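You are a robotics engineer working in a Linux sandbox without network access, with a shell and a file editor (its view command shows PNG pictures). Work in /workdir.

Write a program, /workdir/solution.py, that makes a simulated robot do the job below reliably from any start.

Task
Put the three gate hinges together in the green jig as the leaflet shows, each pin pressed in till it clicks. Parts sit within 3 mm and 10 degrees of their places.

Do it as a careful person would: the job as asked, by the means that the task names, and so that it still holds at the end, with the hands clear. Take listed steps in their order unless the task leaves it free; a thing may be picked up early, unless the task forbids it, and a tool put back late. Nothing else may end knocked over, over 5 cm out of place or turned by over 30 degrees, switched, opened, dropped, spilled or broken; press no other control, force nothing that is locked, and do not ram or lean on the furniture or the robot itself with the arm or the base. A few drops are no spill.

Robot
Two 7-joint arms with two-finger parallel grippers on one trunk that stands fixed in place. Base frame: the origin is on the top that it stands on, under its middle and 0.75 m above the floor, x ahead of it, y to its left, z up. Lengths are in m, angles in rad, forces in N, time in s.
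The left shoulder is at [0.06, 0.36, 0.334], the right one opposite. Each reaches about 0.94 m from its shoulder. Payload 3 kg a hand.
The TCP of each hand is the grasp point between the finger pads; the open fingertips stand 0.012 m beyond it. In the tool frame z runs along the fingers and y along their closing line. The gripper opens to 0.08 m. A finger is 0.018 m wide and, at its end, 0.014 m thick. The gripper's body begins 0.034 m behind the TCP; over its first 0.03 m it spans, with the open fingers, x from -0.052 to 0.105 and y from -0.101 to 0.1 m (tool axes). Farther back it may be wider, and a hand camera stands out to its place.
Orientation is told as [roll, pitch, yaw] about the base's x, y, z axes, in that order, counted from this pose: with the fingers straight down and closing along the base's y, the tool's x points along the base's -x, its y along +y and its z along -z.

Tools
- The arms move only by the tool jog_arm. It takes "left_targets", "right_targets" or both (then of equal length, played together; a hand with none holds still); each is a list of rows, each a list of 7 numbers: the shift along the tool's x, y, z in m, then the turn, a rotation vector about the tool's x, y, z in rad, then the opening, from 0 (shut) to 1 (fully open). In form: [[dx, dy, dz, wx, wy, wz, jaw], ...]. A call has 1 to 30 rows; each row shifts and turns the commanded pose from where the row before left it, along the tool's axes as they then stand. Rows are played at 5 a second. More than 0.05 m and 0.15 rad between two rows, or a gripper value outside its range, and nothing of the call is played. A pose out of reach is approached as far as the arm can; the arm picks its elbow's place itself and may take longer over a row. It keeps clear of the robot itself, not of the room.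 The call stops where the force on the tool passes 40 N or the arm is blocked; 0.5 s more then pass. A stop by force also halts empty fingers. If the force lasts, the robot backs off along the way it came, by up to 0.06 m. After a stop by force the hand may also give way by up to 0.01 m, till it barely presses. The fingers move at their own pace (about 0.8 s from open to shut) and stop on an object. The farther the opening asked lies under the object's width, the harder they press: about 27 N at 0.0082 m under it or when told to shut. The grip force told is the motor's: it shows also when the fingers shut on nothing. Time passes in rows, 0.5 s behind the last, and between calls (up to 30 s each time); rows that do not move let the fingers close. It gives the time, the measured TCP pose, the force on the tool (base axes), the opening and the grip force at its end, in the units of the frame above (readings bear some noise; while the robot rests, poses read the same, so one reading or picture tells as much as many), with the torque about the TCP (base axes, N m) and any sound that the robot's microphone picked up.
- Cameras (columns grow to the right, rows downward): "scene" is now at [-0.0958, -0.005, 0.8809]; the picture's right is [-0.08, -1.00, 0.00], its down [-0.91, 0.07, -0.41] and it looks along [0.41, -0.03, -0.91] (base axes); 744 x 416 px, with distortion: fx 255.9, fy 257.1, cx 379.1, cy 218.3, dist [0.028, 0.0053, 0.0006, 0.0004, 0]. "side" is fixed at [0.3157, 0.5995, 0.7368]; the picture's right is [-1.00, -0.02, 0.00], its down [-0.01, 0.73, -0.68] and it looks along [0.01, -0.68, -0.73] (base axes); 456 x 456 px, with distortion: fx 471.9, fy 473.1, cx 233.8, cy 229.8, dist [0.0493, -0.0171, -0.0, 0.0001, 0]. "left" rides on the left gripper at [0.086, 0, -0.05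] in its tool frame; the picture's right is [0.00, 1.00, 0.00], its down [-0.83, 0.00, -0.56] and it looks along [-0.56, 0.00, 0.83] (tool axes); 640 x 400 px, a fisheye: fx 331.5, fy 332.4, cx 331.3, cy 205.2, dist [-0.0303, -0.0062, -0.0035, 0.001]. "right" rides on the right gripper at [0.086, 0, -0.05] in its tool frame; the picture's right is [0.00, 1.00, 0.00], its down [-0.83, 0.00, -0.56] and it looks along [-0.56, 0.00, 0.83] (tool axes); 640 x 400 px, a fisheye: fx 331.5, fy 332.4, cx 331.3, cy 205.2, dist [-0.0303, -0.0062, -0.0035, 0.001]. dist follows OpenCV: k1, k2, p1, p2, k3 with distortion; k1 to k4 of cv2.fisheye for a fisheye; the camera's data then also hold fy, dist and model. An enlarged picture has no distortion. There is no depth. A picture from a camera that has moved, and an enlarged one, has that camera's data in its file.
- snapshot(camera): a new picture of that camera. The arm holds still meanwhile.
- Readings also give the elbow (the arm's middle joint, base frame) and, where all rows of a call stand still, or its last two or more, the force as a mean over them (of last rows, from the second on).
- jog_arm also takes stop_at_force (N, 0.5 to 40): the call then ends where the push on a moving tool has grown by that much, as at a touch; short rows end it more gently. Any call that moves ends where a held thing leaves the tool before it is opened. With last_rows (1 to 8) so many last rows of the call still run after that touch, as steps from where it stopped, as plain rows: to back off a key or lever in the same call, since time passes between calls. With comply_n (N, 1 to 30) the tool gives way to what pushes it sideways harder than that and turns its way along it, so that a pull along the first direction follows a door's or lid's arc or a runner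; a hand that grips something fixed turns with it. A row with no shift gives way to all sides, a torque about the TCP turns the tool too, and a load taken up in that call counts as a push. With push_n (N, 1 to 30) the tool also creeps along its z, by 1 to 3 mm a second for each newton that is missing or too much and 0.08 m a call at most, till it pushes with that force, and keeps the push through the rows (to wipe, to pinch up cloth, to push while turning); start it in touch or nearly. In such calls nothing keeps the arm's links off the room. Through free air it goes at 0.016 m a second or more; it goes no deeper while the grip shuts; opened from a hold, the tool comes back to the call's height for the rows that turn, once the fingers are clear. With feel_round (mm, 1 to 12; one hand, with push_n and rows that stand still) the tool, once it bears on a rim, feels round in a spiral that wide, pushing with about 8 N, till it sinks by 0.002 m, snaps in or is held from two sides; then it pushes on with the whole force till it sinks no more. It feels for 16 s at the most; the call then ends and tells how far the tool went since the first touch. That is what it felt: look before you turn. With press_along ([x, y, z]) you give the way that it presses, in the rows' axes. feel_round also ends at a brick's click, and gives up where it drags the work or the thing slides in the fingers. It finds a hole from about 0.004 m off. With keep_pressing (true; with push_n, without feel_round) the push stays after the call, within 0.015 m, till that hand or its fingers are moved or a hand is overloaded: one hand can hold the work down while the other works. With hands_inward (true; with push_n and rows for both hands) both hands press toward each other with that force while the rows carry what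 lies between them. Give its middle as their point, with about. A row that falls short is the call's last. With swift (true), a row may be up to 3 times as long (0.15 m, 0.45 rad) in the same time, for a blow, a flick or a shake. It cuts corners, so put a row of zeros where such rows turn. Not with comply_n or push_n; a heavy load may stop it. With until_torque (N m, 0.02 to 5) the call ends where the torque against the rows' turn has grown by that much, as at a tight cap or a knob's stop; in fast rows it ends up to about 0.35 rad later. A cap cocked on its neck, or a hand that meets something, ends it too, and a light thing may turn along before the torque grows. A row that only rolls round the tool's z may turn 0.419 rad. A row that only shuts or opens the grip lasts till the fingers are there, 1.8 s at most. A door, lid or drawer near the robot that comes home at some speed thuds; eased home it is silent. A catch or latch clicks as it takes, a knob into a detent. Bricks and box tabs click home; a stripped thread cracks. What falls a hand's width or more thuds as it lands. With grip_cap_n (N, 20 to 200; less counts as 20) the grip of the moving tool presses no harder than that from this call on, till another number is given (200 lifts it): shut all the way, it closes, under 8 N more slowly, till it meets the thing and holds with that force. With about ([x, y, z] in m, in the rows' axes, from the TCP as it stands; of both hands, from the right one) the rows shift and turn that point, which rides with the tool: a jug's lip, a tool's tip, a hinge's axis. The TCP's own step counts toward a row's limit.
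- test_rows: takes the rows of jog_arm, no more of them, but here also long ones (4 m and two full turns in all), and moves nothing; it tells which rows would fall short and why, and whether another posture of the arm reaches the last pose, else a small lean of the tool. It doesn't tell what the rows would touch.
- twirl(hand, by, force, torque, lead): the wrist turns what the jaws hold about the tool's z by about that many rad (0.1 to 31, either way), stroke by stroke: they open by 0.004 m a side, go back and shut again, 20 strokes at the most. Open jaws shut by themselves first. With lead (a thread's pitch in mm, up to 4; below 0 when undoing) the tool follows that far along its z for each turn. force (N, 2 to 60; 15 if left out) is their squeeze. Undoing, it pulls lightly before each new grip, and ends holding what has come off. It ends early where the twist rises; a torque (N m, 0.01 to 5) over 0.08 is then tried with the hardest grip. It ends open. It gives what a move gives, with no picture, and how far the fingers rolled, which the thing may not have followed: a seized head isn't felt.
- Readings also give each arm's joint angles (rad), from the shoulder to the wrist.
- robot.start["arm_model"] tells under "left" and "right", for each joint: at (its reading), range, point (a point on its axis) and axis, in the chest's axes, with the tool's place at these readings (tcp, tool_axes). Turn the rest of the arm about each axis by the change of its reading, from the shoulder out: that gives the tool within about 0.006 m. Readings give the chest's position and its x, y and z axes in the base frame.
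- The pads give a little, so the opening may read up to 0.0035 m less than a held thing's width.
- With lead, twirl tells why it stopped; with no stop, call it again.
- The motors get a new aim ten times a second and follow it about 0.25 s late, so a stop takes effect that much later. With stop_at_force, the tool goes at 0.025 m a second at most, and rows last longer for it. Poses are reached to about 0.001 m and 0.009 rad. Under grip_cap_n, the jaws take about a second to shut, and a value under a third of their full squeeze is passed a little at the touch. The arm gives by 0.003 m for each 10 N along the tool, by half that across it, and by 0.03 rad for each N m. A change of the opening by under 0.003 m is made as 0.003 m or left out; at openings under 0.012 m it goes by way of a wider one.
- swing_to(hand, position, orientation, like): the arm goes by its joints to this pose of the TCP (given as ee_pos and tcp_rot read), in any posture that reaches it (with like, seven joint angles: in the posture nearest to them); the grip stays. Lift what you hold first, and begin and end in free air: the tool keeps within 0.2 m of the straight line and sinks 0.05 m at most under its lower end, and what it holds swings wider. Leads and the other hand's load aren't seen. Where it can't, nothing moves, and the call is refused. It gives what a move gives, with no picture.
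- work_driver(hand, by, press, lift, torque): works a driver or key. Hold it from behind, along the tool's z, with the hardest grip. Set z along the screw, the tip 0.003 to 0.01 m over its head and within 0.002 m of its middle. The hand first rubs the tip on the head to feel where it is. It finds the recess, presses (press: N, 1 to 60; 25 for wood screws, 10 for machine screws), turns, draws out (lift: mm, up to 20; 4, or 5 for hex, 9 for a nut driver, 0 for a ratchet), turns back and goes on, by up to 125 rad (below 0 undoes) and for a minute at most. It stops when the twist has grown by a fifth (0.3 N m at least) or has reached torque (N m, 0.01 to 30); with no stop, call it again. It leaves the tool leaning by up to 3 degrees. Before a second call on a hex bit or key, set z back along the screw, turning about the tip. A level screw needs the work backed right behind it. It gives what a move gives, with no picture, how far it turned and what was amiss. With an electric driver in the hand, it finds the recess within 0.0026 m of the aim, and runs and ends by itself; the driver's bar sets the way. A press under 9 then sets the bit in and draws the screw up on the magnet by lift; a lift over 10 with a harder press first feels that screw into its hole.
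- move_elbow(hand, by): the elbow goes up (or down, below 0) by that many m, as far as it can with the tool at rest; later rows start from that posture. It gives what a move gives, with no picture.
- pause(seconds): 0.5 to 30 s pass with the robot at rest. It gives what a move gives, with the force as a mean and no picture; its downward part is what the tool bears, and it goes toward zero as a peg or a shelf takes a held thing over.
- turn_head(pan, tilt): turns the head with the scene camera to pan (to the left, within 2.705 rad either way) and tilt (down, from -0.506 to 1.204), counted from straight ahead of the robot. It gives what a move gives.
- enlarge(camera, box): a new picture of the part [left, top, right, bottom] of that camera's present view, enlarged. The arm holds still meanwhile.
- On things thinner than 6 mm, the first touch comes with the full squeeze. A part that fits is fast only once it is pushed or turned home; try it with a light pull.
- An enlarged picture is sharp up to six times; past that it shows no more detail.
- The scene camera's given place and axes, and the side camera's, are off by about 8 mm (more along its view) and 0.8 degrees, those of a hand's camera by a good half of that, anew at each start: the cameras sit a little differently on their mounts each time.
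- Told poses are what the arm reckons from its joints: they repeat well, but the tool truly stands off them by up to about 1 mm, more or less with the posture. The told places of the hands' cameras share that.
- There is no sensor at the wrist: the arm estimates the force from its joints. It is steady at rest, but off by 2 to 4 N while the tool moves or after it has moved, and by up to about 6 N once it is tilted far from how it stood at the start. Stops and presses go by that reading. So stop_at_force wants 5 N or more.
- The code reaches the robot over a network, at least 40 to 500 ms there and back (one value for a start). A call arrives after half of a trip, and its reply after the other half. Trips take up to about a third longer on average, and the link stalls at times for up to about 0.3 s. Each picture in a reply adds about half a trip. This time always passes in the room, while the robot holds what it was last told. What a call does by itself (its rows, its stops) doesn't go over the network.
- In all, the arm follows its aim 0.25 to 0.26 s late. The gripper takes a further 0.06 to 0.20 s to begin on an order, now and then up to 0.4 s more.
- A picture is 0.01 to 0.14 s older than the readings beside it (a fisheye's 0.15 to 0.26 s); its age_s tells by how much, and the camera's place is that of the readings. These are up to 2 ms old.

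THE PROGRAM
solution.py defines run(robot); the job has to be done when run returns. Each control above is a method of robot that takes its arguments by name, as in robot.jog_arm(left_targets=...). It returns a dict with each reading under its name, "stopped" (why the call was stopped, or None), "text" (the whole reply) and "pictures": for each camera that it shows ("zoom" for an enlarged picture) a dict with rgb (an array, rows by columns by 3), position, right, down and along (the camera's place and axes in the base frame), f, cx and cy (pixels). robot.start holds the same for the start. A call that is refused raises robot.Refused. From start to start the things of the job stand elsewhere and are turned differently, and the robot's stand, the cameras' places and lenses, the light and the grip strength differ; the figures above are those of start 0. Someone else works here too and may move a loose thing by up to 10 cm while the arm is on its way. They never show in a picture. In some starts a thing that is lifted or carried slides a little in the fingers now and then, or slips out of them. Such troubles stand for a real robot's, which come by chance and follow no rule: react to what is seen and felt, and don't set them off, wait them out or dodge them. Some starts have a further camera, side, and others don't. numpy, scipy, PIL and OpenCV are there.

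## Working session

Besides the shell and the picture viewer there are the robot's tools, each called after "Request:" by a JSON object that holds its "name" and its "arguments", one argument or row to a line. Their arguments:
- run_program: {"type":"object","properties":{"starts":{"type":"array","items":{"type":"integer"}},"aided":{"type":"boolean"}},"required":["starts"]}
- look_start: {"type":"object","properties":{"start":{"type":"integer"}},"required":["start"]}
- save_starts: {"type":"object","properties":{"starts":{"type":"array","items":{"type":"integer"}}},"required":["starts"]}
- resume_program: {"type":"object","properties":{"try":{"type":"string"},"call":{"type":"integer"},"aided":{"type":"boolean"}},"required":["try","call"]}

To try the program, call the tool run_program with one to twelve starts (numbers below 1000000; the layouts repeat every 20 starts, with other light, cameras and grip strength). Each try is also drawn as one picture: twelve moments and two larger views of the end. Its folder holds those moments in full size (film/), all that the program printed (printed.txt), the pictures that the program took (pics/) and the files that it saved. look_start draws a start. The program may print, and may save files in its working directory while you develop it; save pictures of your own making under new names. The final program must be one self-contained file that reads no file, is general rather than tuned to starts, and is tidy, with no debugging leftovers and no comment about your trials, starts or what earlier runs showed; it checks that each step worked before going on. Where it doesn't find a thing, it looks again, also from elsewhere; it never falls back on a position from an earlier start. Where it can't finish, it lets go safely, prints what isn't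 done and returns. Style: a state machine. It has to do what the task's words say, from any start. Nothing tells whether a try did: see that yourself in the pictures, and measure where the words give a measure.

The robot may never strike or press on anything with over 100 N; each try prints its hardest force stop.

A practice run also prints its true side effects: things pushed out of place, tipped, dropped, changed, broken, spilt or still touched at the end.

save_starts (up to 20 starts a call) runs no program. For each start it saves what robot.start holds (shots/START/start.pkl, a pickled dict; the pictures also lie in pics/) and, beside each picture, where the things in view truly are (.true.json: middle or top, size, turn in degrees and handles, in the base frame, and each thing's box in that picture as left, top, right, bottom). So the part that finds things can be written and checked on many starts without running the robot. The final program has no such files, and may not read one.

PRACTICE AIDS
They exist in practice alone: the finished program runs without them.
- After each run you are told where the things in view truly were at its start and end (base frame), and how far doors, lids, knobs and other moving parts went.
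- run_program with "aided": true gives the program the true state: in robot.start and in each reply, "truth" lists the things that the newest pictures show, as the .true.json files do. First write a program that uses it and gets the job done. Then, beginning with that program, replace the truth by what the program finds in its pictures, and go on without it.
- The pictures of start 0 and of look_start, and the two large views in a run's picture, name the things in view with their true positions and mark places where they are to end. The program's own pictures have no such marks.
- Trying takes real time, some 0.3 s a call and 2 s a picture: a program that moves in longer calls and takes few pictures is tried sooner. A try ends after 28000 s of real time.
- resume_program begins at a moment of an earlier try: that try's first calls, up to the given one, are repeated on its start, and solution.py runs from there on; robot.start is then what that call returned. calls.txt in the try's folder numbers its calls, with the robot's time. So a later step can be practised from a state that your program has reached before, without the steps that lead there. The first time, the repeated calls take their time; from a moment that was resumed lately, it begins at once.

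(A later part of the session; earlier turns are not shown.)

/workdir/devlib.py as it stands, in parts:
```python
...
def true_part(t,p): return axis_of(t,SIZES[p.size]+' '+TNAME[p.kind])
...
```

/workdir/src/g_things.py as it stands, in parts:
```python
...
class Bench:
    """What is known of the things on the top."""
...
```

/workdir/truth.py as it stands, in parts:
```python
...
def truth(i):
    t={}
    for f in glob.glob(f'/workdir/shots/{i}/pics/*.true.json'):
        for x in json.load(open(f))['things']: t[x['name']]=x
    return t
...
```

```bash
cd /workdir && cat src/h_sight.py src/h_sweep.py
```

```text
# ---------------------------------------------------------------- fitting shapes to pictures

DIRECTIONS = 12


def camera_pose(picture):
    axes = Rotation.from_matrix(np.array([picture[k] for k in ("right", "down", "along")], float).T)
    return pose(picture["position"], axes.as_matrix())


def sample(image, pixels):
    pixels = np.asarray(pixels, np.float32)
    return cv2.remap(image, pixels[..., 0], pixels[..., 1], cv2.INTER_LINEAR, borderMode=cv2.BORDER_REPLICATE)


def edge_maps(image):
    """For each direction of an edge's normal, how clearly each pixel shows such an edge (0 to 1)."""
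    image = cv2.GaussianBlur(np.sqrt(image + 10), (0, 0), 0.6)
    gx, gy = (cv2.Sobel(image, cv2.CV_32F, 1 - i, i, scale=1 / 8) for i in range(2))
    xx, xy, yy = (gx * gx).sum(2), (gx * gy).sum(2), (gy * gy).sum(2)
    size = np.sqrt(xx + yy) + 1e-6
    clear = size / (size + 0.08 + cv2.blur(size, (7, 7)))
    angle = np.arange(DIRECTIONS, dtype=np.float32)[:, None, None] * np.float32(np.pi / DIRECTIONS)
    along = (xx * np.cos(angle) ** 2 + xy * np.sin(2 * angle) + yy * np.sin(angle) ** 2) / size ** 2
    return clear * (along ** 6 - 0.15)


class View:
    """A picture from a hand camera, with the pose that the arm reckons for it."""

    def __init__(self, picture, told_mount, mount, opening):
        self.image = np.asarray(picture["rgb"], np.float32)
        self.tool = camera_pose(picture) @ inverse(told_mount)
        self.mount, self.opening = mount, opening
        self.focal = np.array([picture["f"], picture.get("fy", picture["f"])])
        self.centre = np.array([picture["cx"], picture["cy"]])
        self.fisheye = picture["dist"] if picture.get("model") == "fisheye" else None
        self.size = np.array(self.image.shape[1::-1])

    @property
    def camera(self):
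        return self.tool @ self.mount

    def pixels(self, points):
        """Where points, given in the camera's frame, show in the picture."""
        if self.fisheye is None:
            return points[..., :2] / np.maximum(points[..., 2:], 1e-3) * self.focal + self.centre
        out = np.linalg.norm(points[..., :2], axis=-1, keepdims=True) + 1e-9
        angle = np.arctan2(out, points[..., 2:])
        bent = angle * np.polyval([*self.fisheye[::-1], 1], angle ** 2)
        return points[..., :2] * bent / out * self.focal + self.centre

    def holds(self, pixels, border=3):
        return ((pixels > border) & (pixels < self.size - 1 - border)).all(-1)


class Trace:
    """The edges of a shape that a view shows, if the shape stands at a given frame."""

    def __init__(self, view, shape, frame, screens):
        self.view = view
        camera = view.camera
        eye = apply(inverse(frame), camera[:3, 3])
        points, ways = shape.outline(eye)
        local = inverse(camera) @ frame
        shown = np.flatnonzero(view.holds(view.pixels(apply(local, points))))
        shown = shown[~shape.hides(points[shown], eye, -0.1 * MM)]
        for other, place in [*screens, (gripper_shape(view.opening), view.tool)]:
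            into = inverse(place) @ frame
            shown = shown[~other.hides(apply(into, points[shown]), apply(into, eye), 0.0)]
        self.shown, self.points, self.ways = shown, points[shown], ways[shown]
        self.scale = view.focal[0] / np.median(np.linalg.norm(points - eye, axis=1))

    def pixels(self, local):
        return self.view.pixels(apply(local, self.points))

    def normals(self, local):
        way = self.view.pixels(apply(local, self.points + 0.1 * MM * self.ways)) - self.pixels(local)
        return unit(way[:, ::-1] * (1, -1))

    def offsets(self, local, reach):
        """How far across each edge point the picture shows an edge (pixels), and how clearly."""
        if not len(self.points):
            return np.zeros(0), np.zeros(0)
        pixels, normals = self.pixels(local), self.normals(local)
        reach = max(reach * self.scale, 0.9)
        pace = max(1.0, reach / 6)
        steps = pace * np.arange(-int(2.5 * reach / pace) - 5, int(2.5 * reach / pace) + 6)
        across = pixels[:, None] + steps[:, None] * normals[:, None]
        along = normals[:, None, ::-1] * (1, -1) * max(0.8, 0.2 * MM * self.scale)
        profile = sum(sample(self.view.image, across + k * along) for k in range(-2, 3)) / 5
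        profile = gaussian_filter1d(profile, 1.0, axis=1, mode="nearest")
        slope = np.linalg.norm(np.gradient(profile, axis=1), axis=2) / np.sqrt(profile.mean(2) + 10)
        before, at, after = slope[:, :-2], slope[:, 1:-1], slope[:, 2:]
        floor = minimum_filter1d(slope, 9, axis=1)[:, 1:-1]
        rise = (at - floor) * ((at > before) & (at >= after))
        clear = rise ** 2 / (rise ** 2 + (0.1 + 0.15 * maximum_filter1d(slope, 9, axis=1)[:, 1:-1]) ** 2)
        places = steps[1:-1] + pace * np.clip((after - before) / (4 * at - 2 * before - 2 * after + 1e-9), -1, 1)
        best = np.arange(len(pixels)), (clear * np.exp(-0.5 * (places / reach) ** 2)).argmax(1)
        return places[best], clear[best]


def settle(traces, locals_of, values, spreads, reaches=(0.8 * MM, 0.5 * MM, 0.3 * MM, 0.2 * MM)):
    """Adjust values till the traces lie on edges; locals_of(values) gives their frames in the cameras.

    Values are expected within spreads of zero. Gives them with the share of edge points that is borne out."""
    values = np.array(values, float)
    for reach in reaches:
        rows, gaps, weights, widths = [], [], [], []
        trials = [locals_of(values + step) for step in np.diag(np.full(len(values), 1e-5))]
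        for i, (trace, local) in enumerate(zip(traces, locals_of(values))):
            gap, clear = trace.offsets(local, reach)
            moves = np.stack([trace.pixels(trial[i]) for trial in trials], 2) - trace.pixels(local)[..., None]
            rows.append(np.einsum("ni,nij->nj", trace.normals(local), moves) / 1e-5 / trace.scale)
            gaps.append(gap / trace.scale)
            weights.append(clear)
            widths.append(np.full(len(gap), 0.6 / trace.scale))
        rows, gaps, weights, widths = map(np.concatenate, (rows, gaps, weights, widths))
        step = np.zeros(len(values))
        for narrowing in (1.0, 0.7, 0.5, 0.5):
            width = np.maximum(reach * narrowing, widths)
            weight = weights / (1 + ((gaps - rows @ step) / width) ** 2) ** 2 / (4 * width) ** 2
            normal = rows.T @ (weight[:, None] * rows) + np.diag(spreads ** -2.0)
            step = np.linalg.solve(normal, rows.T @ (weight * gaps) - values / spreads ** 2)
        values = values + step
    borne = weights * np.exp(-0.5 * ((gaps - rows @ step) / np.maximum(0.15 * MM, widths)) ** 2)
    return values, borne.sum() / max(len(borne), 30)


def likely_shifts(traces, locals_of, spreads, grain, count):
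    """The few sets of values, within about twice their spreads, that best lay the traces on edges."""
    origin, random, tables = np.zeros(len(spreads)), np.random.default_rng(0), []
    trials = [locals_of(step * 0.1) for step in np.diag(spreads)]
    for i, (trace, local) in enumerate(zip(traces, locals_of(origin))):
        shrink = min(1.0, 1 / (grain * trace.scale))
        maps = edge_maps(cv2.resize(trace.view.image, None, fx=shrink, fy=shrink, interpolation=cv2.INTER_AREA))
        normals, pixels = trace.normals(local), trace.pixels(local)
        layer = np.round(np.arctan2(normals[:, 1], normals[:, 0]) * DIRECTIONS / np.pi).astype(int) % DIRECTIONS
        moves = np.stack([trace.pixels(trial[i]) - pixels for trial in trials]) * 10 * shrink
        tables.append((np.pad(maps, ((0, 0), (1, 1), (1, 1))), layer, (pixels + 0.5) * shrink + 1, moves))

    def merits(shifts):
        total = 0.0
        for maps, layer, pixels, moves in tables:
            places = (pixels + np.tensordot(shifts, moves, 1)).astype(int)
            columns, rows = np.clip(places[..., 0], 0, maps.shape[2] - 1), np.clip(places[..., 1], 0, maps.shape[1] - 1)
            total = total + maps[layer, rows, columns].sum(1)
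        return total / max(30, sum(len(table[1]) for table in tables)) - 0.004 * (shifts ** 2).sum(1)

    moves = np.concatenate([table[3] for table in tables], 1).reshape(len(spreads), -1)
    metric = moves @ moves.T / max(1, moves.shape[1] / 2)
    blur = np.linalg.cholesky(np.linalg.inv(metric + np.eye(len(spreads))))
    shifts = random.normal(size=(4000, len(spreads))) * random.uniform(0.3, 1.5, (4000, 1))
    for keep, wander in ((200, 2.0), (100, 1.0), (60, 0.5)):
        shifts = shifts[np.argsort(-merits(shifts))[:keep]]
        near = np.repeat(shifts, 10, 0)
        shifts = np.r_[shifts, near + wander * random.normal(size=near.shape) @ blur.T]
    found = []
    for shift in shifts[np.argsort(-merits(shifts))]:
        if len(found) < count and all((shift - other) @ metric @ (shift - other) > 1 for other in found):
            found.append(shift)
    return [shift * spreads for shift in found]


def locate(views, shape, frame, spreads, screens=(), axes=np.eye(3), grain=0.7 * MM):
    """The frame near the given one in which the views best show the shape, and how well they do (0 to 1).

    spreads tell how far off it may be: three shifts along, then three turns about, the given axes."""
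    spreads, basis = np.maximum(spreads, 1e-6), np.kron(np.eye(2), axes)

    def placed(values):
        return nudged(frame, basis @ values)

    def locals_of(values):
        return [inverse(view.camera) @ placed(values) for view in views]

    def traces_at(values):
        return [Trace(view, shape, placed(values), screens) for view in views]

    origin = np.zeros(6)
    traces = traces_at(origin)
    if sum(len(trace.points) for trace in traces) < 10:
        return frame, 0.0
    fits = [settle(traces_at(values), locals_of, values, spreads)
            for values in likely_shifts(traces, locals_of, spreads, grain, 4)]
    fits.append(settle(traces, locals_of, origin, spreads))
    values, _ = max(fits, key=lambda fit: fit[1] - 0.004 * ((fit[0] / spreads) ** 2).sum())
    values, share = settle(traces_at(values), locals_of, values, spreads, (0.3 * MM, 0.2 * MM, 0.2 * MM))
    return placed(values), share


# ---------------------------------------------------------------- searching the top

WORK_AREA = np.array([(0.04, -0.62), (0.58, 0.54)])


def around(place, reach):
    return np.clip([place[:2] - reach, place[:2] + reach], *WORK_AREA)


def grid(area, grain):
    x, y = (np.arange(low, high + grain, grain) for low, high in area.T)
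    return np.stack(np.broadcast_arrays(x[:, None], y, 0.0), -1)


class Plan:
    """A view as it lies on the top when cast there from the camera, and its edges."""

    def __init__(self, view, grain, margin=0.12):
        self.view, self.eye, self.grain = view, view.camera[:3, 3], grain
        area = WORK_AREA + ((-margin,), (margin,))
        coarse = grid(area, 0.01)
        shown = coarse[self.project(coarse)[1], :2]
        area = np.array([shown.min(0) - 0.01, shown.max(0) + 0.01] if len(shown) else [area[0], area[0] + 0.03])
        self.corner, coarse = area[0], grid(area, 4 * grain)
        pixels, self.shown = self.project(grid(area, grain))
        eye, rays = view.mount[:3, 3], apply(inverse(view.tool), coarse.reshape(-1, 3)) - view.mount[:3, 3]
        hidden = gripper_shape(view.opening).hides(eye + 0.17 * unit(rays), eye, 0.003).reshape(coarse.shape[:2])
        self.shown &= ~np.kron(hidden, np.ones((4, 4), bool))[:self.shown.shape[0], :self.shown.shape[1]]
        self.image = sample(cv2.GaussianBlur(view.image, (0, 0), 0.3 * max(1.0, grain * view.focal[0] / self.eye[2])), pixels)
        self.maps = edge_maps(self.image) * self.shown

    def project(self, places):
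        points = apply(inverse(self.view.camera), places)
        pixels = self.view.pixels(points)
        return pixels, self.view.holds(pixels) & (unit(points)[..., 2] > 0.55)

    def cast(self, points):
        """Rows and columns of the plan on which points fall."""
        stretch = self.eye[2] / np.maximum(self.eye[2] - points[..., 2:], 0.02)
        return (self.eye[:2] + stretch * (points - self.eye)[..., :2] - self.corner) / self.grain

    def cells(self, points):
        cells = np.clip(self.cast(points) + 0.5, 0, np.array(self.shown.shape) - 1).astype(int)
        return cells[..., 0], cells[..., 1]

    def shows(self, points):
        return self.shown[self.cells(points)]

    def covers(self, area):
        places = grid(area, 0.02)
        return self.shows(np.r_[places, places + 0.06 * UP]).any()

    def layers(self, points, ways):
        """Which of the edge maps suits each edge point."""
        way = self.cast(points + 0.1 * MM * ways) - self.cast(points)
        return np.round(np.arctan2(-way[..., 1], way[..., 0]) * DIRECTIONS / np.pi).astype(int) % DIRECTIONS

    def tally(self, shape, frame, dx, dy, most=100):
        """For the shape at each shift from frame: how well its edges are borne out, and what share is in sight."""
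        eye = apply(inverse(frame), self.eye)
        points, ways = shape.outline(eye)
        seen = np.flatnonzero(~shape.hides(points, eye, -0.1 * MM))
        seen = seen[np.linspace(0, len(seen) - 1, min(most, len(seen))).astype(int)]
        places = apply(frame, points[seen])
        cells, layer = self.cast(places), self.layers(places, ways[seen] @ frame[:3, :3].T)
        rate = (self.cast(places + (1, 0, 0)) - cells)[:, :1]
        rows, columns = (np.clip(cells[:, i, None] + rate * shift + 0.5, 0, self.shown.shape[i] - 1).astype(int)
                         for i, shift in enumerate((dx, dy)))
        rows, columns = rows[:, :, None], columns[:, None]
        return self.maps[layer[:, None, None], rows, columns].mean(0), self.shown[rows[::5], columns[::5]].mean(0)


def sweep(plans, shape, rests, area, count, tile=0.09):
    """The likeliest frames of a shape that lies like one of the rests, shifted to anywhere in the area."""
    grain, found = plans[0].grain, []
    xs, ys = (np.array_split(np.arange(low, high + 1e-6, grain), 1 + int((high - low) / tile)) for low, high in area.T)
    for x, y in product(xs, ys):
        middle = np.array([x.mean(), y.mean(), 0])
        near = [plan for plan in plans if plan.covers(np.array([(x[0], y[0]), (x[-1], y[-1])]) + ((-0.02,), (0.02,)))]
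        for rest in rests if near else []:
            merit, sight = np.sum([plan.tally(shape, shifted(rest, middle), x - middle[0], y - middle[1]) for plan in near], 0)
            merit /= sight + 0.7
            peaks = np.argwhere(merit == cv2.dilate(merit, np.ones((7, 7))))
            for i, j in peaks[np.argsort(-merit[tuple(peaks.T)])[:3]]:
                found.append((merit[i, j], rest, (x[i], y[j], 0)))
    result = []
    for merit, rest, shift in sorted(found, key=lambda each: -each[0])[:60 * count]:
        frame = shifted(rest, shift)
        if len(result) < count and all(np.abs(difference(frame, other) / ((0.008,) * 3 + (0.5,) * 3)).max() > 1 for _, other in result):
            result.append((merit, frame))
    return result


def blade_yaws(plans, size, frame, count=2):
    """The likeliest directions of a blade whose barrel stands at the frame."""
    yaws, edges = np.radians(np.arange(0, 360, 1.5)), np.concatenate(with_blade(Shape(), size).edges)
    points, ways = (edges[:, i:i + 3] @ transposed(about_z(yaws)) for i in (0, 3))
    points = points + frame[:3, 3]
    merit = sum(plan.maps[(plan.layers(points, ways), *plan.cells(points))].mean(1) for plan in plans)
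    merit = merit / (0.7 + sum(plan.shows(points).mean(1) for plan in plans))
    peaks = np.flatnonzero(merit == maximum_filter1d(merit, 7, mode="wrap"))
    return yaws[peaks[np.argsort(-merit[peaks])[:count]]]


def confirm(plans, shape, frame, spreads, screens=()):
    """How well the views, each by itself, show a shape near a frame (0 to 1), and where they put it."""
    steps, weights, count = [np.zeros(6)], [1.0], 40
    for plan in plans:
        trace = Trace(plan.view, shape, frame, screens) if plan.covers(around(frame[:3, 3], 0.05)) else None
        if trace and len(trace.points) >= 20:
            into = inverse(plan.view.camera)
            step, share = settle([trace], lambda values: [into @ nudged(frame, values)], np.zeros(6), np.maximum(spreads, 1e-6))
            steps.append(step)
            weights.append(share * len(trace.points))
            count += len(trace.points)
    return sum(weights) / count, nudged(frame, np.average(steps, 0, weights))


def green_plates(plans):
    """The likeliest frames of the jig's plate, each way round, by its colour alone."""
    grain, middle = 2.5 * MM, np.r_[WORK_AREA.mean(0), PLATE_TOP]
    places, found = grid(np.array([(-0.65, -0.65), (0.65, 0.65)]), grain), []
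    green, sight = np.zeros((2, *places.shape[:2]), np.float32)
    for plan in plans:
        colour, shown = sample(plan.image, plan.cast(places + middle)[..., ::-1]) + 10, plan.shows(places + middle)
        green += shown * np.clip(1 - colour[..., ::2].max(2) / colour[..., 1], 0, 0.25)
        sight += shown
    green, size = green / np.maximum(sight, 1), (2 * JIG_HALF[::-1] / grain).astype(int) | 1
    for yaw in np.radians(np.arange(0, 180, 2)):
        turned = sample(green, (places @ about_z(yaw).T - places[0, 0])[..., 1::-1] / grain)
        merit = 2 * cv2.boxFilter(turned, -1, size, normalize=False) - cv2.boxFilter(turned, -1, size + 8, normalize=False)
        best = np.unravel_index(merit.argmax(), merit.shape)
        found.append((merit[best], *(middle + about_z(yaw) @ places[best])[:2], yaw))
    _, x, y, yaw = max(found)
    return [standing(x, y, 0, yaw + half_turn) for half_turn in (0, np.pi)]
```

```bash
cd /workdir && cat src/j_scout.py && cat harness.py harness2.py dev.sh build.sh brief.sh offplan.py t32.py t33.py
```

```text
# ---------------------------------------------------------------- finding things

SEEN = 0.35
ROUGHLY = (0.008, 0.008, 0.005, 0.008, 0.008, 0.03)
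OVERVIEW_HEIGHT = 0.36
SCAN_PLACES = (("right", 0.23, -0.25), ("right", 0.31, -0.4), ("left", 0.31, 0.12), ("left", 0.23, 0.28))
MORE_PLACES = (("right", 0.33, -0.2), ("right", 0.22, -0.45), ("right", 0.28, -0.05),
               ("left", 0.2, 0.1), ("left", 0.35, 0.35))


def sightings(plans, part, shape, levels, area, count=8):
    """Where the part may stand upright, each place with how well the views bear it out."""
    found, tilt = [], 0.004 if part.reach else 0.01
    for _, frame in sweep(plans, shape, [standing(0, 0, level) for level in levels], area, count):
        near = [plan for plan in plans if plan.covers(around(frame[:3, 3], 0.07))]
        found.append(max((confirm(near, part.shape if part.reach else shape, frame @ standing(0, 0, 0, yaw),
                                  np.array([MM, MM, 0.7 * MM, tilt, tilt, 0.03 * (part.reach > 0)]))
                          for yaw in (blade_yaws(near, part.size, frame) if part.reach and near else [0.0])),
                         key=lambda fit: fit[0]))
    return found


def share_out(parts, found):
    """Give each part one of its sightings, no two of them at one place. Gives shares and frames."""
    places, table = [], {}
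    for row, fits in enumerate(found):
        for share, frame in sorted(fits, key=lambda fit: fit[0]):
            column = next((i for i, place in enumerate(places) if apart(place, frame) < 0.015), len(places))
            places[column:column + 1] = places[column:column + 1] or [frame]
            table[row, column] = share, frame
    shares = np.zeros((len(parts), len(places)))
    for cell, (share, _) in table.items():
        shares[cell] = share
    cells = zip(*linear_sum_assignment(shares, maximize=True))
    return {parts[cell[0]]: table[cell] for cell in cells if cell in table}


class Scout:
    """Looks over the top with the hand cameras and keeps the bench up to date."""

    def __init__(self, pilot, eyes):
        self.pilot, self.eyes, self.rig, self.bench = pilot, eyes, pilot.rig, pilot.bench
        self.overview = []

    def view_from(self, hand, tools):
        self.pilot.take_up(self.pilot.stances(hand, tools))
        return self.eyes.whole(hand)

    def hover(self, hands, place, distance, heading=0.0):
        """Bring one of the hands' cameras to look down on a place; gives that hand."""
        choices = []
        for hand, (pitch, cost) in product(hands, ((0.43, 0.0), (0.15, 0.3))):
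            tools = [tool_down((0, 0, 0), heading + by, pitch) for by in (0, -0.3, 0.3)]
            aim = self.eyes.mount[hand] @ pose(distance * unit(np.array([0, -0.17, 1])))
            tools = [shifted(tool, (*place[:2], 0) - (tool @ aim)[:3, 3]) for tool in tools]
            choices += [stance._replace(cost=stance.cost + cost) for stance in self.pilot.stances(hand, tools)]
        return self.pilot.take_up(sorted(choices, key=lambda stance: stance.cost)).hand

    def scan(self, hands, place, distance=0.36, heading=0.0):
        """Plans of the top round a place; none where no camera gets there."""
        try:
            hand = self.hover(hands, place, distance, heading)
        except Trouble:
            return []
        return [Plan(view, 0.8 * MM) for view in self.eyes.tiles(hand)]

    def survey(self, aside):
        """Find the leaflet and the jig, from high above."""
        for hand in HANDS:
            tool = self.rig.tool(hand)
            self.rig.jog(hand, shifted(tool, max(0, OVERVIEW_HEIGHT + 0.01 - tool[2, 3]) * UP), strides=0.04)
        self.overview = [(hand, self.view_from(hand, [tool_down((0.36, side * aside, OVERVIEW_HEIGHT), 0, pitch)]))
                         for (hand, side), pitch in product(zip(HANDS, (1, -1)), (0, 0.45))]
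        self.find_jig([view for _, view in self.overview])
        self.find_leaflet()

    def find_leaflet(self):
        for hand, view in self.overview:
            view.mount = self.eyes.mount[hand]
        plans = [Plan(view, 4 * MM, margin=0.5) for _, view in self.overview]
        rests = [standing(0, 0, 0, yaw) for yaw in np.radians(np.arange(-45, 46, 1.5))]
        (merit, frame), = sweep(plans, leaflet_shape(), rests, np.array([(0.25, -0.45), (0.62, 0.45)]), 1, tile=2)
        if merit < 0.12:
            raise Trouble("the leaflet is not in sight")
        self.bench.leaflet = frame

    def find_jig(self, views):
        bench, groups = self.bench, []
        for frame in green_plates([Plan(view, 2 * MM) for view in views]):
            screens = [(part.shape, frame @ part.seat) for part in bench.parts if part.seated]
            fits = [locate([view], bench.jig_shape, frame, ROUGHLY, screens, grain=1.5 * MM) for view in views]
            groups.append((sum(share for _, share in fits), frame, [fit for fit, share in fits if share > SEEN]))
        _, frame, fits = max(groups, key=lambda group: group[0])
        if not fits:
            raise Trouble("the jig is not in sight")
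        x, y, _, _, _, by = np.mean([difference(frame, fit) for fit in fits], 0)
        bench.place_jig(nudged(frame, np.array([x, y, 0, 0, 0, by])))

    def find_jig_again(self):
        place = self.bench.jig[:3, 3]
        self.find_jig([self.eyes.whole(self.hover(HANDS, (max(place[0], 0.24), place[1] + aside), 0.38, heading))
                       for aside, heading in ((-0.06, 0.5), (0.06, -0.5))])

    def calibrate(self, hand):
        """Find how the camera truly sits on the hand, by looking at the jig from three sides."""
        bench, eyes, seen = self.bench, self.eyes, []
        for along, yaw in ((-0.045, 0.4), (0.045, 2.5), (0, -1.7)):
            tools = [tool_down(apply(bench.jig, (0, along, 0.14)), yaw + by) for by in (-0.35, 0, 0.35)]
            try:
                whole = self.view_from(hand, tools)
            except Trouble:
                continue
            frame, _ = locate([whole], bench.jig_shape, bench.jig, ROUGHLY, grain=1.5 * MM)
            views = [eyes.close(hand, apply(frame, rectangle(-0.035, 0.04, y - 0.02, y + 0.02, 0.02))) for y in SOCKETS[::2, 1]]
            frame, share = locate(views, bench.jig_shape, frame, (MM, MM, 2 * MM, 0.005, 0.005, 0.005))
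            if share > SEEN:
                seen.append((views[0].tool, inverse(views[0].camera) @ frame))
        if len(seen) < 2:
            raise Trouble(f"the {hand} camera does not find the jig")

        def mount(values):
            return eyes.told[hand] @ nudged(np.eye(4), values[:6])

        def gaps(values):
            jig = nudged(bench.jig, values[6:])
            misses = [difference(jig, tool @ mount(values) @ local) * (1, 1, 1, 0.1, 0.1, 0.1) for tool, local in seen]
            return np.concatenate([*misses, values[8:11] * (10, 1, 1), values[3:6] * 0.01]) / MM

        values = least_squares(gaps, np.zeros(12)).x
        eyes.mount[hand] = mount(values)
        bench.place_jig(nudged(bench.jig, values[6:]))

    def find_parts(self):
        bench, plans = self.bench, []
        area = np.array([WORK_AREA[0], (min(WORK_AREA[1, 0], bench.leaflet[0, 3] + 0.05), WORK_AREA[1, 1])])
        for places, heading in ((SCAN_PLACES, 0.0), (MORE_PLACES, 0.6)):
            for hand, x, y in places:
                plans += self.scan([hand], (x, y), heading=heading * np.sign(y))
            found = share_out(bench.parts, [sightings(plans, part, part.core, [part.store_level], area) for part in bench.parts])
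            found = {part: frame for part, (share, frame) in found.items() if share > 0.25}
            if len(found) == len(bench.parts):
                break
        for part, frame in found.items():
            part.frame = part.home = standing(*frame[:2, 3], part.store_level, yaw_of(frame))
        pins = np.array([frame[:2, 3] for part, frame in found.items() if part.kind == "pin"])
        if len(pins) == 3:
            along = np.linalg.svd(pins - pins.mean(0))[2][0]
            bench.pin_block = standing(*pins.mean(0), 0, np.arctan2(along[1], along[0]))
        bench.surveyed = True

    def search(self, part, place):
        """Look for a part round the place where it was missed, then all over the top."""
        bench, plans = self.bench, []
        close = [(HANDS, (max(place[0], 0.22), place[1] + aside), 0.3, heading) for aside, heading in ((0.04, 0.4), (-0.04, -0.6))]
        wide = [([hand], (x, y), 0.36, 0.0) for hand, x, y in SCAN_PLACES + MORE_PLACES]
        taken = [other.frame for other in bench.parts if other is not part and other.frame is not None and not other.seated]
        for scans, area in ((close, around(place, 0.14)), (wide, WORK_AREA)):
            for scan in scans:
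                plans += self.scan(*scan)
            if not plans:
                continue
            found = sightings(plans, part, part.shape if part.kind == "pin" else part.core, [0, BOARD_TOP], area)
            for frame in (part.home, bench.jig @ part.seat):
                if frame is not None:
                    found += sightings(plans, part, part.core, [frame[2, 3]], around(frame[:3, 3], 0.005), 1)
            found = [(share, frame) for share, frame in found if share > 0.3
                     and all(apart(frame, other) > 0.012 for other in taken + part.false_leads)]
            if found:
                part.frame = part.upright(max(found, key=lambda fit: fit[0])[1])
                return
        raise Trouble(f"the {part.name} is nowhere in sight")


import pickle as _pickle, time as _time
np.set_printoptions(precision=4, suppress=True, linewidth=200)
class _Spy:
    def __init__(s, robot):
        s._r = robot; s.start = robot.start; s.Refused = robot.Refused; s.log = [('start', {}, robot.start)]; s.n = 0
    def __getattr__(s, name):
        f = getattr(s._r, name)
        def g(**k):
            t = _time.time(); s.n += 1
            try: r = f(**k)
            except s.Refused as e:
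                print('  [%d] %s REFUSED %s' % (s.n, name, e), {a: np.round(b, 3).tolist() for a, b in k.items() if a in ('like', 'position')}); s.log.append((name, k, {'refused': str(e), 'pictures': {}})); raise
            rr = dict(r); rr['pictures'] = {c: {a: (b if a != 'rgb' else cv2.imencode('.png', b)[1]) for a, b in p.items() if a != 'rgb' or KEEP_RGB} for c, p in r.get('pictures', {}).items()}
            s.log.append((name, k, rr))
            if 'left_ee_pos' in r:
                h = s.h = k.get('hand') or ('left' if 'left_targets' in k else 'right' if 'right_targets' in k else s.__dict__.get('h', 'right'))
                opts = {a: b for a, b in k.items() if 'targets' not in a and a not in ('hand', 'position', 'orientation', 'like', 'press_along')}
                extra = [l.split('; the commanded pose')[0] for l in r['text'].split('\n') if not l.startswith(('left_', 'right_', 'chest', 'head', 'time_s', 'stops so far')) and 'joints allow' not in l]
                dq = ' dq %.2f' % np.abs(np.array(k['like']) - r[h + '_joint angles']).max() if 'like' in k else ''
                if VERBOSE or extra or r['stopped']:
                    print('  [%d] %.0fs %s %s %s p%s r%s F%s w%s%s %s' % (s.n, r['time_s'], name, h[0], opts or '', r[h + '_ee_pos'], r[h + '_tcp_rot'], r[h + '_force'], r[h + '_gripper_width'], dq, ' | '.join(extra)))
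            return r
        return g
_run = run
def run(robot):
    spy = _Spy(robot); t = _time.time()
    try: _run(spy)
    finally:
        _pickle.dump(spy.log, open('log.pkl', 'wb')); print('real time %.0f s' % (_time.time() - t)); print(' ' * 2500)


# ---- development spy (not part of the final program)
KEEP_RGB=True; VERBOSE=True
def mm(d): return '[%s | %s]'%(' '.join('%.1f'%(v*1000) for v in d[:3]),' '.join('%.1f'%np.degrees(v) for v in d[3:]))
import sys as _sys
_locate=locate
def locate(views,shape,frame,*a,**k):
    f,q=_locate(views,shape,frame,*a,**k); who=_sys._getframe(1).f_code.co_name
    print('#',who,mm(difference(frame,f)),'q %.2f'%q); return f,q
def _traced(name):
    f=getattr(Job,name)
    def g(self):
        if name=='approach': print('=====',self.part.name,np.round(self.part.frame[:3,3],4),'%.0f'%np.degrees(yaw_of(self.part.frame)))
        elif name!='next_part': print('--',name)
        return f(self)
    setattr(Job,name,g)
for _s in State:
    if _s is not State.DONE: _traced(_s.name.lower())
_cg=Job.choose_grip
def _choose(self):
    c=_cg(self); print('# grip',self.grip_name,'cost %.2f slack %.0f'%(self.grip.cost+c[0].cost,c[0].slack*1e3)); return c
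Job.choose_grip=_choose
_so=share_out
def share_out(parts,found):
    r=_so(parts,found)
    for p,fits in zip(parts,found): print('# found',p.name,*(('%.2f'%r[p][0],np.round(r[p][1][:3,3],4),'%.0f'%np.degrees(yaw_of(r[p][1]))) if p in r else ()),np.round(sorted(-q for q,_ in fits)[:4],2)*-1)
    return r
_lo=Job.lower
def _lower(self,*a):
    r=_lo(self,*a); print('# miss',mm(difference(self.goal,self.rig.tool(self.hand))),r); return r
Job.lower=_lower
_cal=Scout.calibrate
def _calibrate(self,h):
    _cal(self,h); d=inverse(self.eyes.told[h])@self.eyes.mount[h]; d=difference(np.eye(4),d)
    print('# mount',h,'[%s | %s]'%(' '.join('%.3f'%(v*1000) for v in d[:3]),' '.join('%.3f'%np.degrees(v) for v in d[3:])),'jig',self.bench.jig[:3,3],np.degrees(yaw_of(self.bench.jig)))
Scout.calibrate=_calibrate
#!/bin/bash
cd /workdir; ./build.sh src/[a-k]_*.py harness2.py "$@" harness.py && python3 -c "import solution"
#!/bin/bash
cd /workdir; cat "$@" > solution.py
#!/bin/bash
# compact story of a run: troubles, refusals, grips
for d in "$@"; do echo; echo "== $d"; grep -vE "^  \[|^-- (grasp|carry|insert|release|check|survey|calibrate|find_parts|park)|^# (see_|found|mount|calibrate|find_jig|<|miss.*True|check|listcomp)|^ *$|^real" $d/printed.txt | sed -e 's/===== //' -e 's/ \[[-0-9. ]*\] -\?[0-9]*$//' -e 's/# grip (.\(.\)[a-z]*., \([0-9]*\)) cost [0-9.]* slack /\1\2 s/' -e 's/ leaf//' | tr '\n' ';' | cut -c1-${W:-1500}; echo; done
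# offline: grips chosen for all layouts
from dev import *
import sys
for f in sorted(glob.glob('/workdir/src/[j-k]_*.py')): exec(compile(open(f).read(),f,'exec'))
for n in map(int,sys.argv[1:]):
    t=truth(n); job=Job.__new__(Job); B=job.bench=Bench()
    class P:
        def stances(s,hand,tools,lift=0.,without=(),opening=.08): return stances(hand,{h:REST_POSTURES[0] for h in HANDS},tools,lift,B.boxes(without),opening)
    job.pilot=P(); B.jig=true_jig(t); B.leaflet=true_leaflet(t); B.pin_block=true_block(t); B.surveyed=True; out=[]; t0=time.time()
    for p in B.parts: p.frame=p.home=true_part(t,p)
    for p in B.parts:
        job.part=p
        try:
            c=job.choose_grip()
            if c[0].slack<.012 or job.grip.cost>.5: out.append('%s%d:%s%d s%.0f'%(p.kind[0],p.size,job.hand[0],job.grip_name[1],c[0].slack*1e3))
        except Trouble: out.append('%s%d:NONE'%(p.kind[0],p.size))
        p.seated=True; p.frame=B.jig@p.seat
    print(n,'%.0fs'%(time.time()-t0),*out,flush=True)
from dev import *
rows=[]
for f in sorted(glob.glob('runs/01[2-9]*/log.pkl')+glob.glob('runs/02*/log.pkl')):
    L=pickle.load(open(f,'rb')); last=L[0][2]
    for i,(n,k,r) in enumerate(L):
        if n=='swing_to' and 'like' in k:
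            h=k['hand']; rows.append(dict(run=f[5:-8],i=i,h=h,q0=np.array(last[h+'_joint angles']),q1=np.array(k['like']),o=np.array(last[OTHER[h]+'_joint angles']),w=last[h+'_gripper_width'],refused=r.get('refused'),got=r.get(h+'_joint angles')))
        if 'left_ee_pos' in r: last=r
pickle.dump(rows,open('swings.pkl','wb')); print(len(rows),sum(bool(r['refused']) for r in rows))
from dev import *
rows=pickle.load(open('swings.pkl','rb'))
def terms(h,q,o,w):
    sp=Space(h,o,[],finger_balls(w)); fr=link_frames(h,q); P=ball_places(fr,BALL_LINK,BALLS); r=BALLS[:,3]; a,b=SELF_PAIRS
    d=np.linalg.norm(P[:,a]-P[:,b],axis=2)-r[a]-r[b]; k=d.min(0).argmin()
    return 'own %.0f(%d-%d) feet %.0f arms %.0f slv %.0f j %.2f'%(d.min()*1e3,BALL_LINK[a[k]],BALL_LINK[b[k]],foot_gaps(P[:,MOVING],r[MOVING]).min()*1e3,ball_gaps(P[:,MOVING],r[MOVING],sp.other).min()*1e3,ball_gaps(ball_places(fr,[5]*5,SLEEVE),SLEEVE[:,3],sp.other).min()*1e3,joint_room(np.atleast_2d(q)).min())
seen=[]
for r in rows:
    if r['refused'] and np.abs(r['q1']-r['q0']).max()<.3 and r['run']>'015' and not any(np.abs(r['q1']-s).max()<.25 for s in seen):
        seen.append(r['q1']); T=link_frames(r['h'],r['q1'])[0,8]
        print(r['run'][:3]+r['run'][9:],r['h'][0],np.round(r['q1'],2),T[:3,3],'lean %.0f'%np.degrees(np.pi-lean_of(T)),terms(r['h'],r['q1'],r['o'],r['w']),r['refused'][:22] if 'no way' not in r['refused'] else '')
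```

```bash
cd /workdir && cat dev.py truth.py | head -120; ls shots | head -30; ls runs | tail -12; W=2500 ./brief.sh runs/018_start46 runs/018_start59
```

```text
import glob,pickle,time
for f in sorted(glob.glob('/workdir/src/[a-i]_*.py')): exec(compile(open(f).read(),f,'exec'))
exec(open('/workdir/devlib.py').read())
from truth import truth,start
np.set_printoptions(precision=3,suppress=True,linewidth=200)
def load(run):
    """list of (index, hand, View) of a logged run"""
    L=pickle.load(open(f'/workdir/runs/{run}/log.pkl','rb'))
    class R: start=L[0][2]
    rig=Rig(R); told={h:inverse(rig.tool(h))@camera_pose(R.start['pictures'][h]) for h in HANDS}; out=[]
    for i,(n,k,r) in enumerate(L[1:],1):
        if 'left_ee_pos' in r: rig.reading=r
        if k.get('camera') in HANDS:
            h=k['camera']; p=dict(list(r['pictures'].values())[0]); p['rgb']=p['rgb'] if p['rgb'].ndim==3 else cv2.imdecode(p['rgb'],1); v=View(p,told[h],told[h],rig.opening(h)); v.hand=h; v.i=i; out.append(v)
    return out,told,L
def draw(view,items,screens=(),up=1):
    im=np.clip(view.image,0,255).astype(np.uint8).copy()
    if up!=1: im=cv2.resize(im,None,fx=up,fy=up,interpolation=cv2.INTER_CUBIC)
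    for shape,frame in items:
        t=Trace(view,shape,frame,screens); loc=inverse(view.camera)@frame
        gap,clear=t.offsets(loc,.2*MM); ok=clear*np.exp(-.5*(gap/max(.6,.15*MM*t.scale))**2)
        for p,o in zip(t.pixels(loc),ok): cv2.circle(im,tuple(int(v*16) for v in (p+.5)*up-.5),20,(0,255,255) if o>.4 else (255,0,0),-1,cv2.LINE_AA,4)
    return im
def sheet(ims,cols,size=480,out='/workdir/pics/z.png'):
    rows=(len(ims)+cols-1)//cols; W=np.zeros((rows*size,cols*size,3),np.uint8)
    for j,im in enumerate(ims):
        k=size/max(im.shape[:2]); im=cv2.resize(im,None,fx=k,fy=k,interpolation=cv2.INTER_AREA)[:size,:size]
        W[j//cols*size:j//cols*size+im.shape[0],j%cols*size:j%cols*size+im.shape[1]]=im
    cv2.imwrite(out,W[...,::-1])
def parts_of(hand,q,other):
    fr=link_frames(hand,q); P=ball_places(fr,BALL_LINK,BALLS); r=BALLS[:,3]; a,b=SELF_PAIRS
    d=np.linalg.norm(P[:,a]-P[:,b],axis=2)-r[a]-r[b]; k=np.unravel_index(d.argmin(),d.shape)
    out='self %.0f (%d-%d @%d)'%(d.min()*1e3,BALL_LINK[a[k[1]]],BALL_LINK[b[k[1]]],k[0])
    O=ball_places(link_frames(OTHER[hand],other),BALL_LINK,BALLS)[0]; d=np.linalg.norm(P[:,:,None]-O,axis=3)-r[:,None]-r; k=np.unravel_index(d.argmin(),d.shape)
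    out+=' arms %.0f (%d-%d @%d)'%(d.min()*1e3,BALL_LINK[k[1]],BALL_LINK[k[2]],k[0])
    for j,bx in enumerate(FIXTURES):
        g=np.array([box_gaps(P[:,BALL_LINK==l],r[BALL_LINK==l],[bx]) for l in range(1,9)]); k=np.unravel_index(g.argmin(),g.shape); k=(k[0]+1,k[1]); out+=' fix%d %.0f (%d @%d)'%(j,g.min()*1e3,k[0],k[1])
    out+=' joint %.2f'%joint_room(np.atleast_2d(q)).min()+' low %.0f'%(1e3*(P[:,MOVING,2]-r[MOVING]).min())
    return out
import re
def loadcal(run):
    V,told,L=load(run); txt=open(f'/workdir/runs/{run}/printed.txt').read(); M={}
    for h in HANDS:
        m=re.search(r'# mount %s \[([^\]]*)\]'%h,txt); d=np.array([float(x) for x in m.group(1).replace('|',' ').split()])
        M[h]=told[h]@nudged(np.eye(4),np.r_[d[:3]*MM,np.radians(d[3:])])
    for v in V: v.told=v.mount; v.mount=M[v.hand]
    t={}
    for n,k,r in L[:60]:
        for x in r.get('truth',[]): t.setdefault(x['name'],x)
    return V,t,L
import json,glob,pickle,numpy as np
def truth(i):
    t={}
    for f in glob.glob(f'/workdir/shots/{i}/pics/*.true.json'):
        for x in json.load(open(f))['things']: t[x['name']]=x
    return t
def start(i): return pickle.load(open(f'/workdir/shots/{i}/start.pkl','rb'))
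0
1
10
11
12
13
14
15
16
17
18
19
2
3
4
5
6
7
8
9
017_start32
017_start33
017_start34
017_start35
017_start36
017_start37
017_start38
017_start39
018_start40
018_start46
018_start55
018_start59

== runs/018_start46
small lower;l4 s20;medium lower;r32 s13;large lower;r3 s15;small pin;l0 s15;medium pin;l3 s15;large pin;l0 s16;small washer;r5 s11;medium washer;l7 s15;large washer;l6 s-2;approach: the left arm has no free way;-- back_off;large washer;r6 s0;approach: swing_to was refused: it found no way there; nothing moved;-- back_off;large washer;approach: no grip on the large washer is in reach;-- back_off;small upper;r14 s39;medium upper;r3 s15;Not in place: large washer, large upper;


== runs/018_start59
small lower;r0 s18;medium lower;r26 s12;large lower;r1 s28;small pin;l0 s16;medium pin;l1 s16;large pin;l0 s19;small washer;r5 s-0;approach: swing_to was refused: it found no way there; nothing moved;-- back_off;small washer;r6 s-1;approach: the right arm has no free way;-- back_off;small washer;approach: no grip on the small washer is in reach;-- back_off;medium washer;l3 s17;large washer;l5 s4;# miss [0.3 -0.4 45.7 | -0.2 0.1 0.0] False;grasp: the fingers do not get round the large washer;-- back_off;large washer;l3 s-1;approach: swing_to was refused: it found no way there; nothing moved;-- back_off;large washer;r5 s4;approach: swing_to was refused: it found no way there; nothing moved;-- back_off;large washer;r3 s1;approach: swing_to was refused: it found no way there; nothing moved;-- back_off;large washer;l6 s-2;medium upper;r4 s15;large upper;l0 s27;Not in place: small washer, small upper;
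```

```bash
cd /workdir && cat > t40.py <<'E'
from dev import *
for n in range(20):
    t=truth(n); B=Bench(); s=[]
    for p in B.parts:
        if p.kind in('washer',): f=true_part(t,p); s.append('%s%d(%.3f,%.3f)'%(p.kind[0],p.size,*f[:2,3]))
    for p in B.parts:
        if p.kind in('pin',): f=true_part(t,p); s.append('%s%d(%.3f,%.3f)'%(p.kind[0],p.size,*f[:2,3]))
    print(n,*s)
E
python3 t40.py
```

```text
0 w0(0.211,-0.421) w1(0.234,-0.303) w2(0.223,-0.362) p0(0.301,-0.377) p1(0.290,-0.436) p2(0.313,-0.318)
1 w0(0.292,-0.360) w1(0.275,-0.241) w2(0.284,-0.301) p0(0.363,-0.289) p1(0.372,-0.348) p2(0.354,-0.229)
2 w0(0.254,-0.326) w1(0.273,-0.207) w2(0.264,-0.267) p0(0.343,-0.279) p1(0.333,-0.339) p2(0.352,-0.220)
3 w0(0.210,-0.411) w1(0.200,-0.291) w2(0.205,-0.351) p0(0.285,-0.345) p1(0.290,-0.405) p2(0.280,-0.285)
4 w0(0.306,-0.410) w1(0.239,-0.311) w2(0.272,-0.361) p0(0.338,-0.315) p1(0.372,-0.365) p2(0.305,-0.266)
5 w0(0.263,-0.394) w1(0.216,-0.284) w2(0.240,-0.339) p0(0.313,-0.307) p1(0.337,-0.362) p2(0.289,-0.252)
6 w0(0.180,-0.437) w1(0.187,-0.318) w2(0.184,-0.377) p0(0.264,-0.382) p1(0.260,-0.442) p2(0.267,-0.322)
7 w0(0.226,-0.374) w1(0.220,-0.254) w2(0.223,-0.314) p0(0.303,-0.310) p1(0.306,-0.370) p2(0.300,-0.250)
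8 w0(0.287,-0.521) w1(0.275,-0.402) w2(0.281,-0.462) p0(0.360,-0.454) p1(0.366,-0.513) p2(0.354,-0.394)
9 w0(0.201,-0.344) w1(0.208,-0.224) w2(0.204,-0.284) p0(0.284,-0.288) p1(0.281,-0.348) p2(0.287,-0.228)
10 w0(0.261,-0.423) w1(0.295,-0.308) w2(0.278,-0.366) p0(0.355,-0.388) p1(0.338,-0.445) p2(0.371,-0.330)
11 w0(0.263,-0.377) w1(0.291,-0.261) w2(0.277,-0.319) p0(0.355,-0.338) p1(0.341,-0.396) p2(0.369,-0.279)
12 w0(0.309,-0.379) w1(0.297,-0.260) w2(0.303,-0.319) p0(0.383,-0.311) p1(0.389,-0.371) p2(0.377,-0.251)
13 w0(0.244,-0.426) w1(0.248,-0.306) w2(0.246,-0.366) p0(0.326,-0.369) p1(0.323,-0.429) p2(0.328,-0.309)
14 w0(0.197,-0.336) w1(0.248,-0.227) w2(0.223,-0.281) p0(0.295,-0.315) p1(0.270,-0.370) p2(0.321,-0.261)
15 w0(0.206,-0.349) w1(0.250,-0.238) w2(0.228,-0.294) p0(0.302,-0.324) p1(0.280,-0.379) p2(0.325,-0.268)
16 w0(0.295,-0.423) w1(0.262,-0.308) w2(0.278,-0.365) p0(0.355,-0.343) p1(0.372,-0.400) p2(0.338,-0.285)
17 w0(0.212,-0.370) w1(0.215,-0.250) w2(0.213,-0.310) p0(0.293,-0.312) p1(0.291,-0.372) p2(0.295,-0.252)
18 w0(0.248,-0.400) w1(0.195,-0.292) w2(0.221,-0.346) p0(0.293,-0.311) p1(0.320,-0.365) p2(0.267,-0.257)
19 w0(0.186,-0.399) w1(0.205,-0.281) w2(0.196,-0.340) p0(0.274,-0.353) p1(0.264,-0.412) p2(0.284,-0.294)
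```

```bash
cd /workdir && ls runs/018_start46 runs/018_start46/film | head -40; grep -n -A14 "===== large washer" runs/018_start46/printed.txt | cut -c1-260 | head -60
```

```text
runs/018_start46:
calls.txt
film
film.png
log.pkl
pics
printed.txt
solution.py

runs/018_start46/film:
00_0s.png
01_32s.png
02_64s.png
03_100s.png
04_130s.png
05_203s.png
06_239s.png
07_302s.png
08_379s.png
09_468s.png
10_588s.png
11_701s.png
351:===== large washer [ 0.1843 -0.3773  0.02  ] 0
352-# grip ('left', 6) cost 4.68 slack -2
353-  [295] 548s jog_arm l  p[0.1979, -0.0792, 0.1206] r[-0.012, -0.46, -1.131] F[2.2, 0.6, -0.5] w0.0407 
354-  [296] 552s swing_to l  p[0.3254, -0.3573, 0.2051] r[0.255, -0.348, -2.365] F[2.7, 3.0, -1.1] w0.0407 dq 0.00 
355-  [297] swing_to REFUSED it found no way there; nothing moved {'position': [0.192, -0.377, 0.078], 'like': [0.874, 1.187, 0.747, 1.123, -0.374, 1.115, -1.696]}
356-  [298] 554s swing_to l  p[0.2652, -0.3767, 0.1555] r[0.152, -0.303, -2.651] F[1.3, 2.6, 1.1] w0.0407 dq 0.01 
357-  [299] swing_to REFUSED it found no way there; nothing moved {'position': [0.192, -0.377, 0.078], 'like': [0.874, 1.187, 0.747, 1.123, -0.374, 1.115, -1.696]}
358-  [300] 556s swing_to l  p[0.2347, -0.3821, 0.13] r[0.096, -0.306, -2.817] F[1.7, 4.0, -0.3] w0.0407 dq 0.01 
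359-  [301] swing_to REFUSED it found no way there; nothing moved {'position': [0.192, -0.377, 0.078], 'like': [0.874, 1.187, 0.747, 1.123, -0.374, 1.115, -1.696]}
360-  [302] 558s swing_to l  p[0.2201, -0.3827, 0.1148] r[0.066, -0.311, -2.911] F[2.5, 3.3, 0.1] w0.0407 dq 0.02 
361-  [303] swing_to REFUSED it found no way there; nothing moved {'position': [0.192, -0.377, 0.078], 'like': [0.874, 1.187, 0.747, 1.123, -0.374, 1.115, -1.696]}
362-  [304] swing_to REFUSED it found no way there; nothing moved {'position': [0.48, -0.346, 0.533], 'like': [-0.3, -0.45, 0.3, 2.0, 0.0, 1.55, 0.0]}
363-  [305] 560s swing_to r  p[0.476, -0.3555, 0.5406] r[-0.042, -0.035, -0.005] F[-1.0, 0.3, 2.3] w0.0315 dq 0.01 
364-  [306] swing_to REFUSED it found no way there; nothing moved {'position': [0.48, -0.346, 0.533], 'like': [-0.3, -0.45, 0.3, 2.0, 0.0, 1.55, 0.0]}
365-  [307] 562s swing_to r  p[0.4752, -0.3595, 0.542] r[0.0, -0.04, 0.003] F[-1.9, 0.3, 1.0] w0.0315 dq 0.00 
--
370:===== large washer [ 0.1843 -0.3773  0.02  ] 0
371-# grip ('right', 6) cost 4.95 slack 0
372-  [310] 576s jog_arm r  p[0.4753, -0.3598, 0.5419] r[0.0, -0.04, 0.003] F[-1.9, 0.5, 1.1] w0.0414 
373-  [311] 578s swing_to l  p[0.3523, -0.2027, 0.2693] r[-0.218, -0.211, -2.614] F[0.8, 2.0, 0.2] w0.0407 dq 0.00 
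374-  [312] 581s swing_to l  p[0.4848, 0.0173, 0.4905] r[0.028, 0.044, -1.454] F[0.7, 2.1, 0.5] w0.0407 dq 0.07 
375-  [313] 584s swing_to l  p[0.4759, 0.3591, 0.541] r[0.0, -0.04, 0.0] F[2.8, 2.3, 0.5] w0.0407 dq 0.02 
376-  [314] 588s swing_to r  p[0.5081, -0.4946, 0.4574] r[1.044, 0.38, -2.03] F[-1.8, -0.4, 2.1] w0.0414 dq 0.04 
377-  [315] 590s swing_to r  p[0.5347, -0.4501, 0.173] r[0.457, 0.384, -2.047] F[-2.8, -0.8, 2.4] w0.0414 dq 0.12 
378-  [316] swing_to REFUSED it found no way there; nothing moved {'position': [0.192, -0.377, 0.078], 'like': [-0.796, 0.391, 0.86, 2.802, 2.593, -0.523, 0.618]}
379-  [317] 592s swing_to r  p[0.4337, -0.4466, 0.1009] r[0.206, 0.272, -2.505] F[-1.0, 0.0, 0.8] w0.0414 dq 0.05 
380-  [318] swing_to REFUSED it found no way there; nothing moved {'position': [0.192, -0.377, 0.078], 'like': [-0.796, 0.391, 0.86, 2.802, 2.593, -0.523, 0.618]}
381-  [319] 594s swing_to r  p[0.359, -0.433, 0.0734] r[0.092, 0.112, -2.739] F[-1.6, -1.0, 0.2] w0.0414 dq 0.06 
382-  [320] swing_to REFUSED it found no way there; nothing moved {'position': [0.192, -0.377, 0.078], 'like': [-0.796, 0.391, 0.86, 2.802, 2.593, -0.523, 0.618]}
383-  [321] 596s swing_to r  p[0.3117, -0.4205, 0.066] r[0.045, -0.002, -2.864] F[-2.0, 1.7, -0.4] w0.0414 dq 0.05 
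384-  [322] swing_to REFUSED it found no way there; nothing moved {'position': [0.192, -0.377, 0.078], 'like': [-0.796, 0.391, 0.86, 2.802, 2.593, -0.523, 0.618]}
--
396:===== large washer [ 0.1843 -0.3773  0.02  ] 0
397-approach: no grip on the large washer is in reach
398--- back_off
399-  [332] 610s jog_arm r  p[0.2293, -0.3958, 0.1239] r[0.009, -0.238, -3.047] F[-1.1, -0.2, -0.9] w0.0414 
400-  [333] 612s jog_arm r  p[0.2293, -0.3958, 0.1249] r[0.011, -0.238, -3.047] F[-1.5, -0.6, -1.2] w0.0414 right hand out of reach, approached as far as the arm can: row 1 (row 1: joint 5, 6 at its end (1 is at the shoulder); short by 0.012 m and 0.0 rad)
401-===== small upper leaf [0.3056 0.2356 0.011 ] 175
402-# grip ('right', 14) cost 0.73 slack 39
403-  [334] 617s jog_arm r  p[0.2285, -0.3958, 0.1249] r[0.011, -0.238, -3.047] F[-2.5, 0.5, -1.6] w0.0354 
404-  [335] 621s swing_to r  p[0.4504, -0.2016, 0.3214] r[0.836, 0.082, -1.839] F[-1.1, -0.8, 0.4] w0.0354 dq 0.04 
405-  [336] 625s swing_to r  p[0.3897, 0.2479, 0.2689] r[0.604, 0.202, 0.051] F[-0.4, 0.3, 1.3] w0.0354 dq 0.02 
406-  [337] 627s swing_to r  p[0.3058, 0.2358, 0.098] r[0.0, 0.173, 0.447] F[-0.3, -0.3, 1.7] w0.0354 dq 0.02 
407-  [339] 629s pause r {'seconds': 0.5} p[0.3058, 0.2359, 0.0982] r[0.001, 0.173, 0.445] F[0.2, -0.1, 1.8] w0.0354 
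408-# see_lying [0.2 1.6 -0.4 | -0.0 -0.0 -0.3] q 0.71
409-# see_lying [-0.7 -0.8 -0.0 | 0.0 0.0 -0.3] q 0.25
410-# see_lying [0.1 -2.0 -0.1 | 0.0 -0.0 0.9] q 0.19
```

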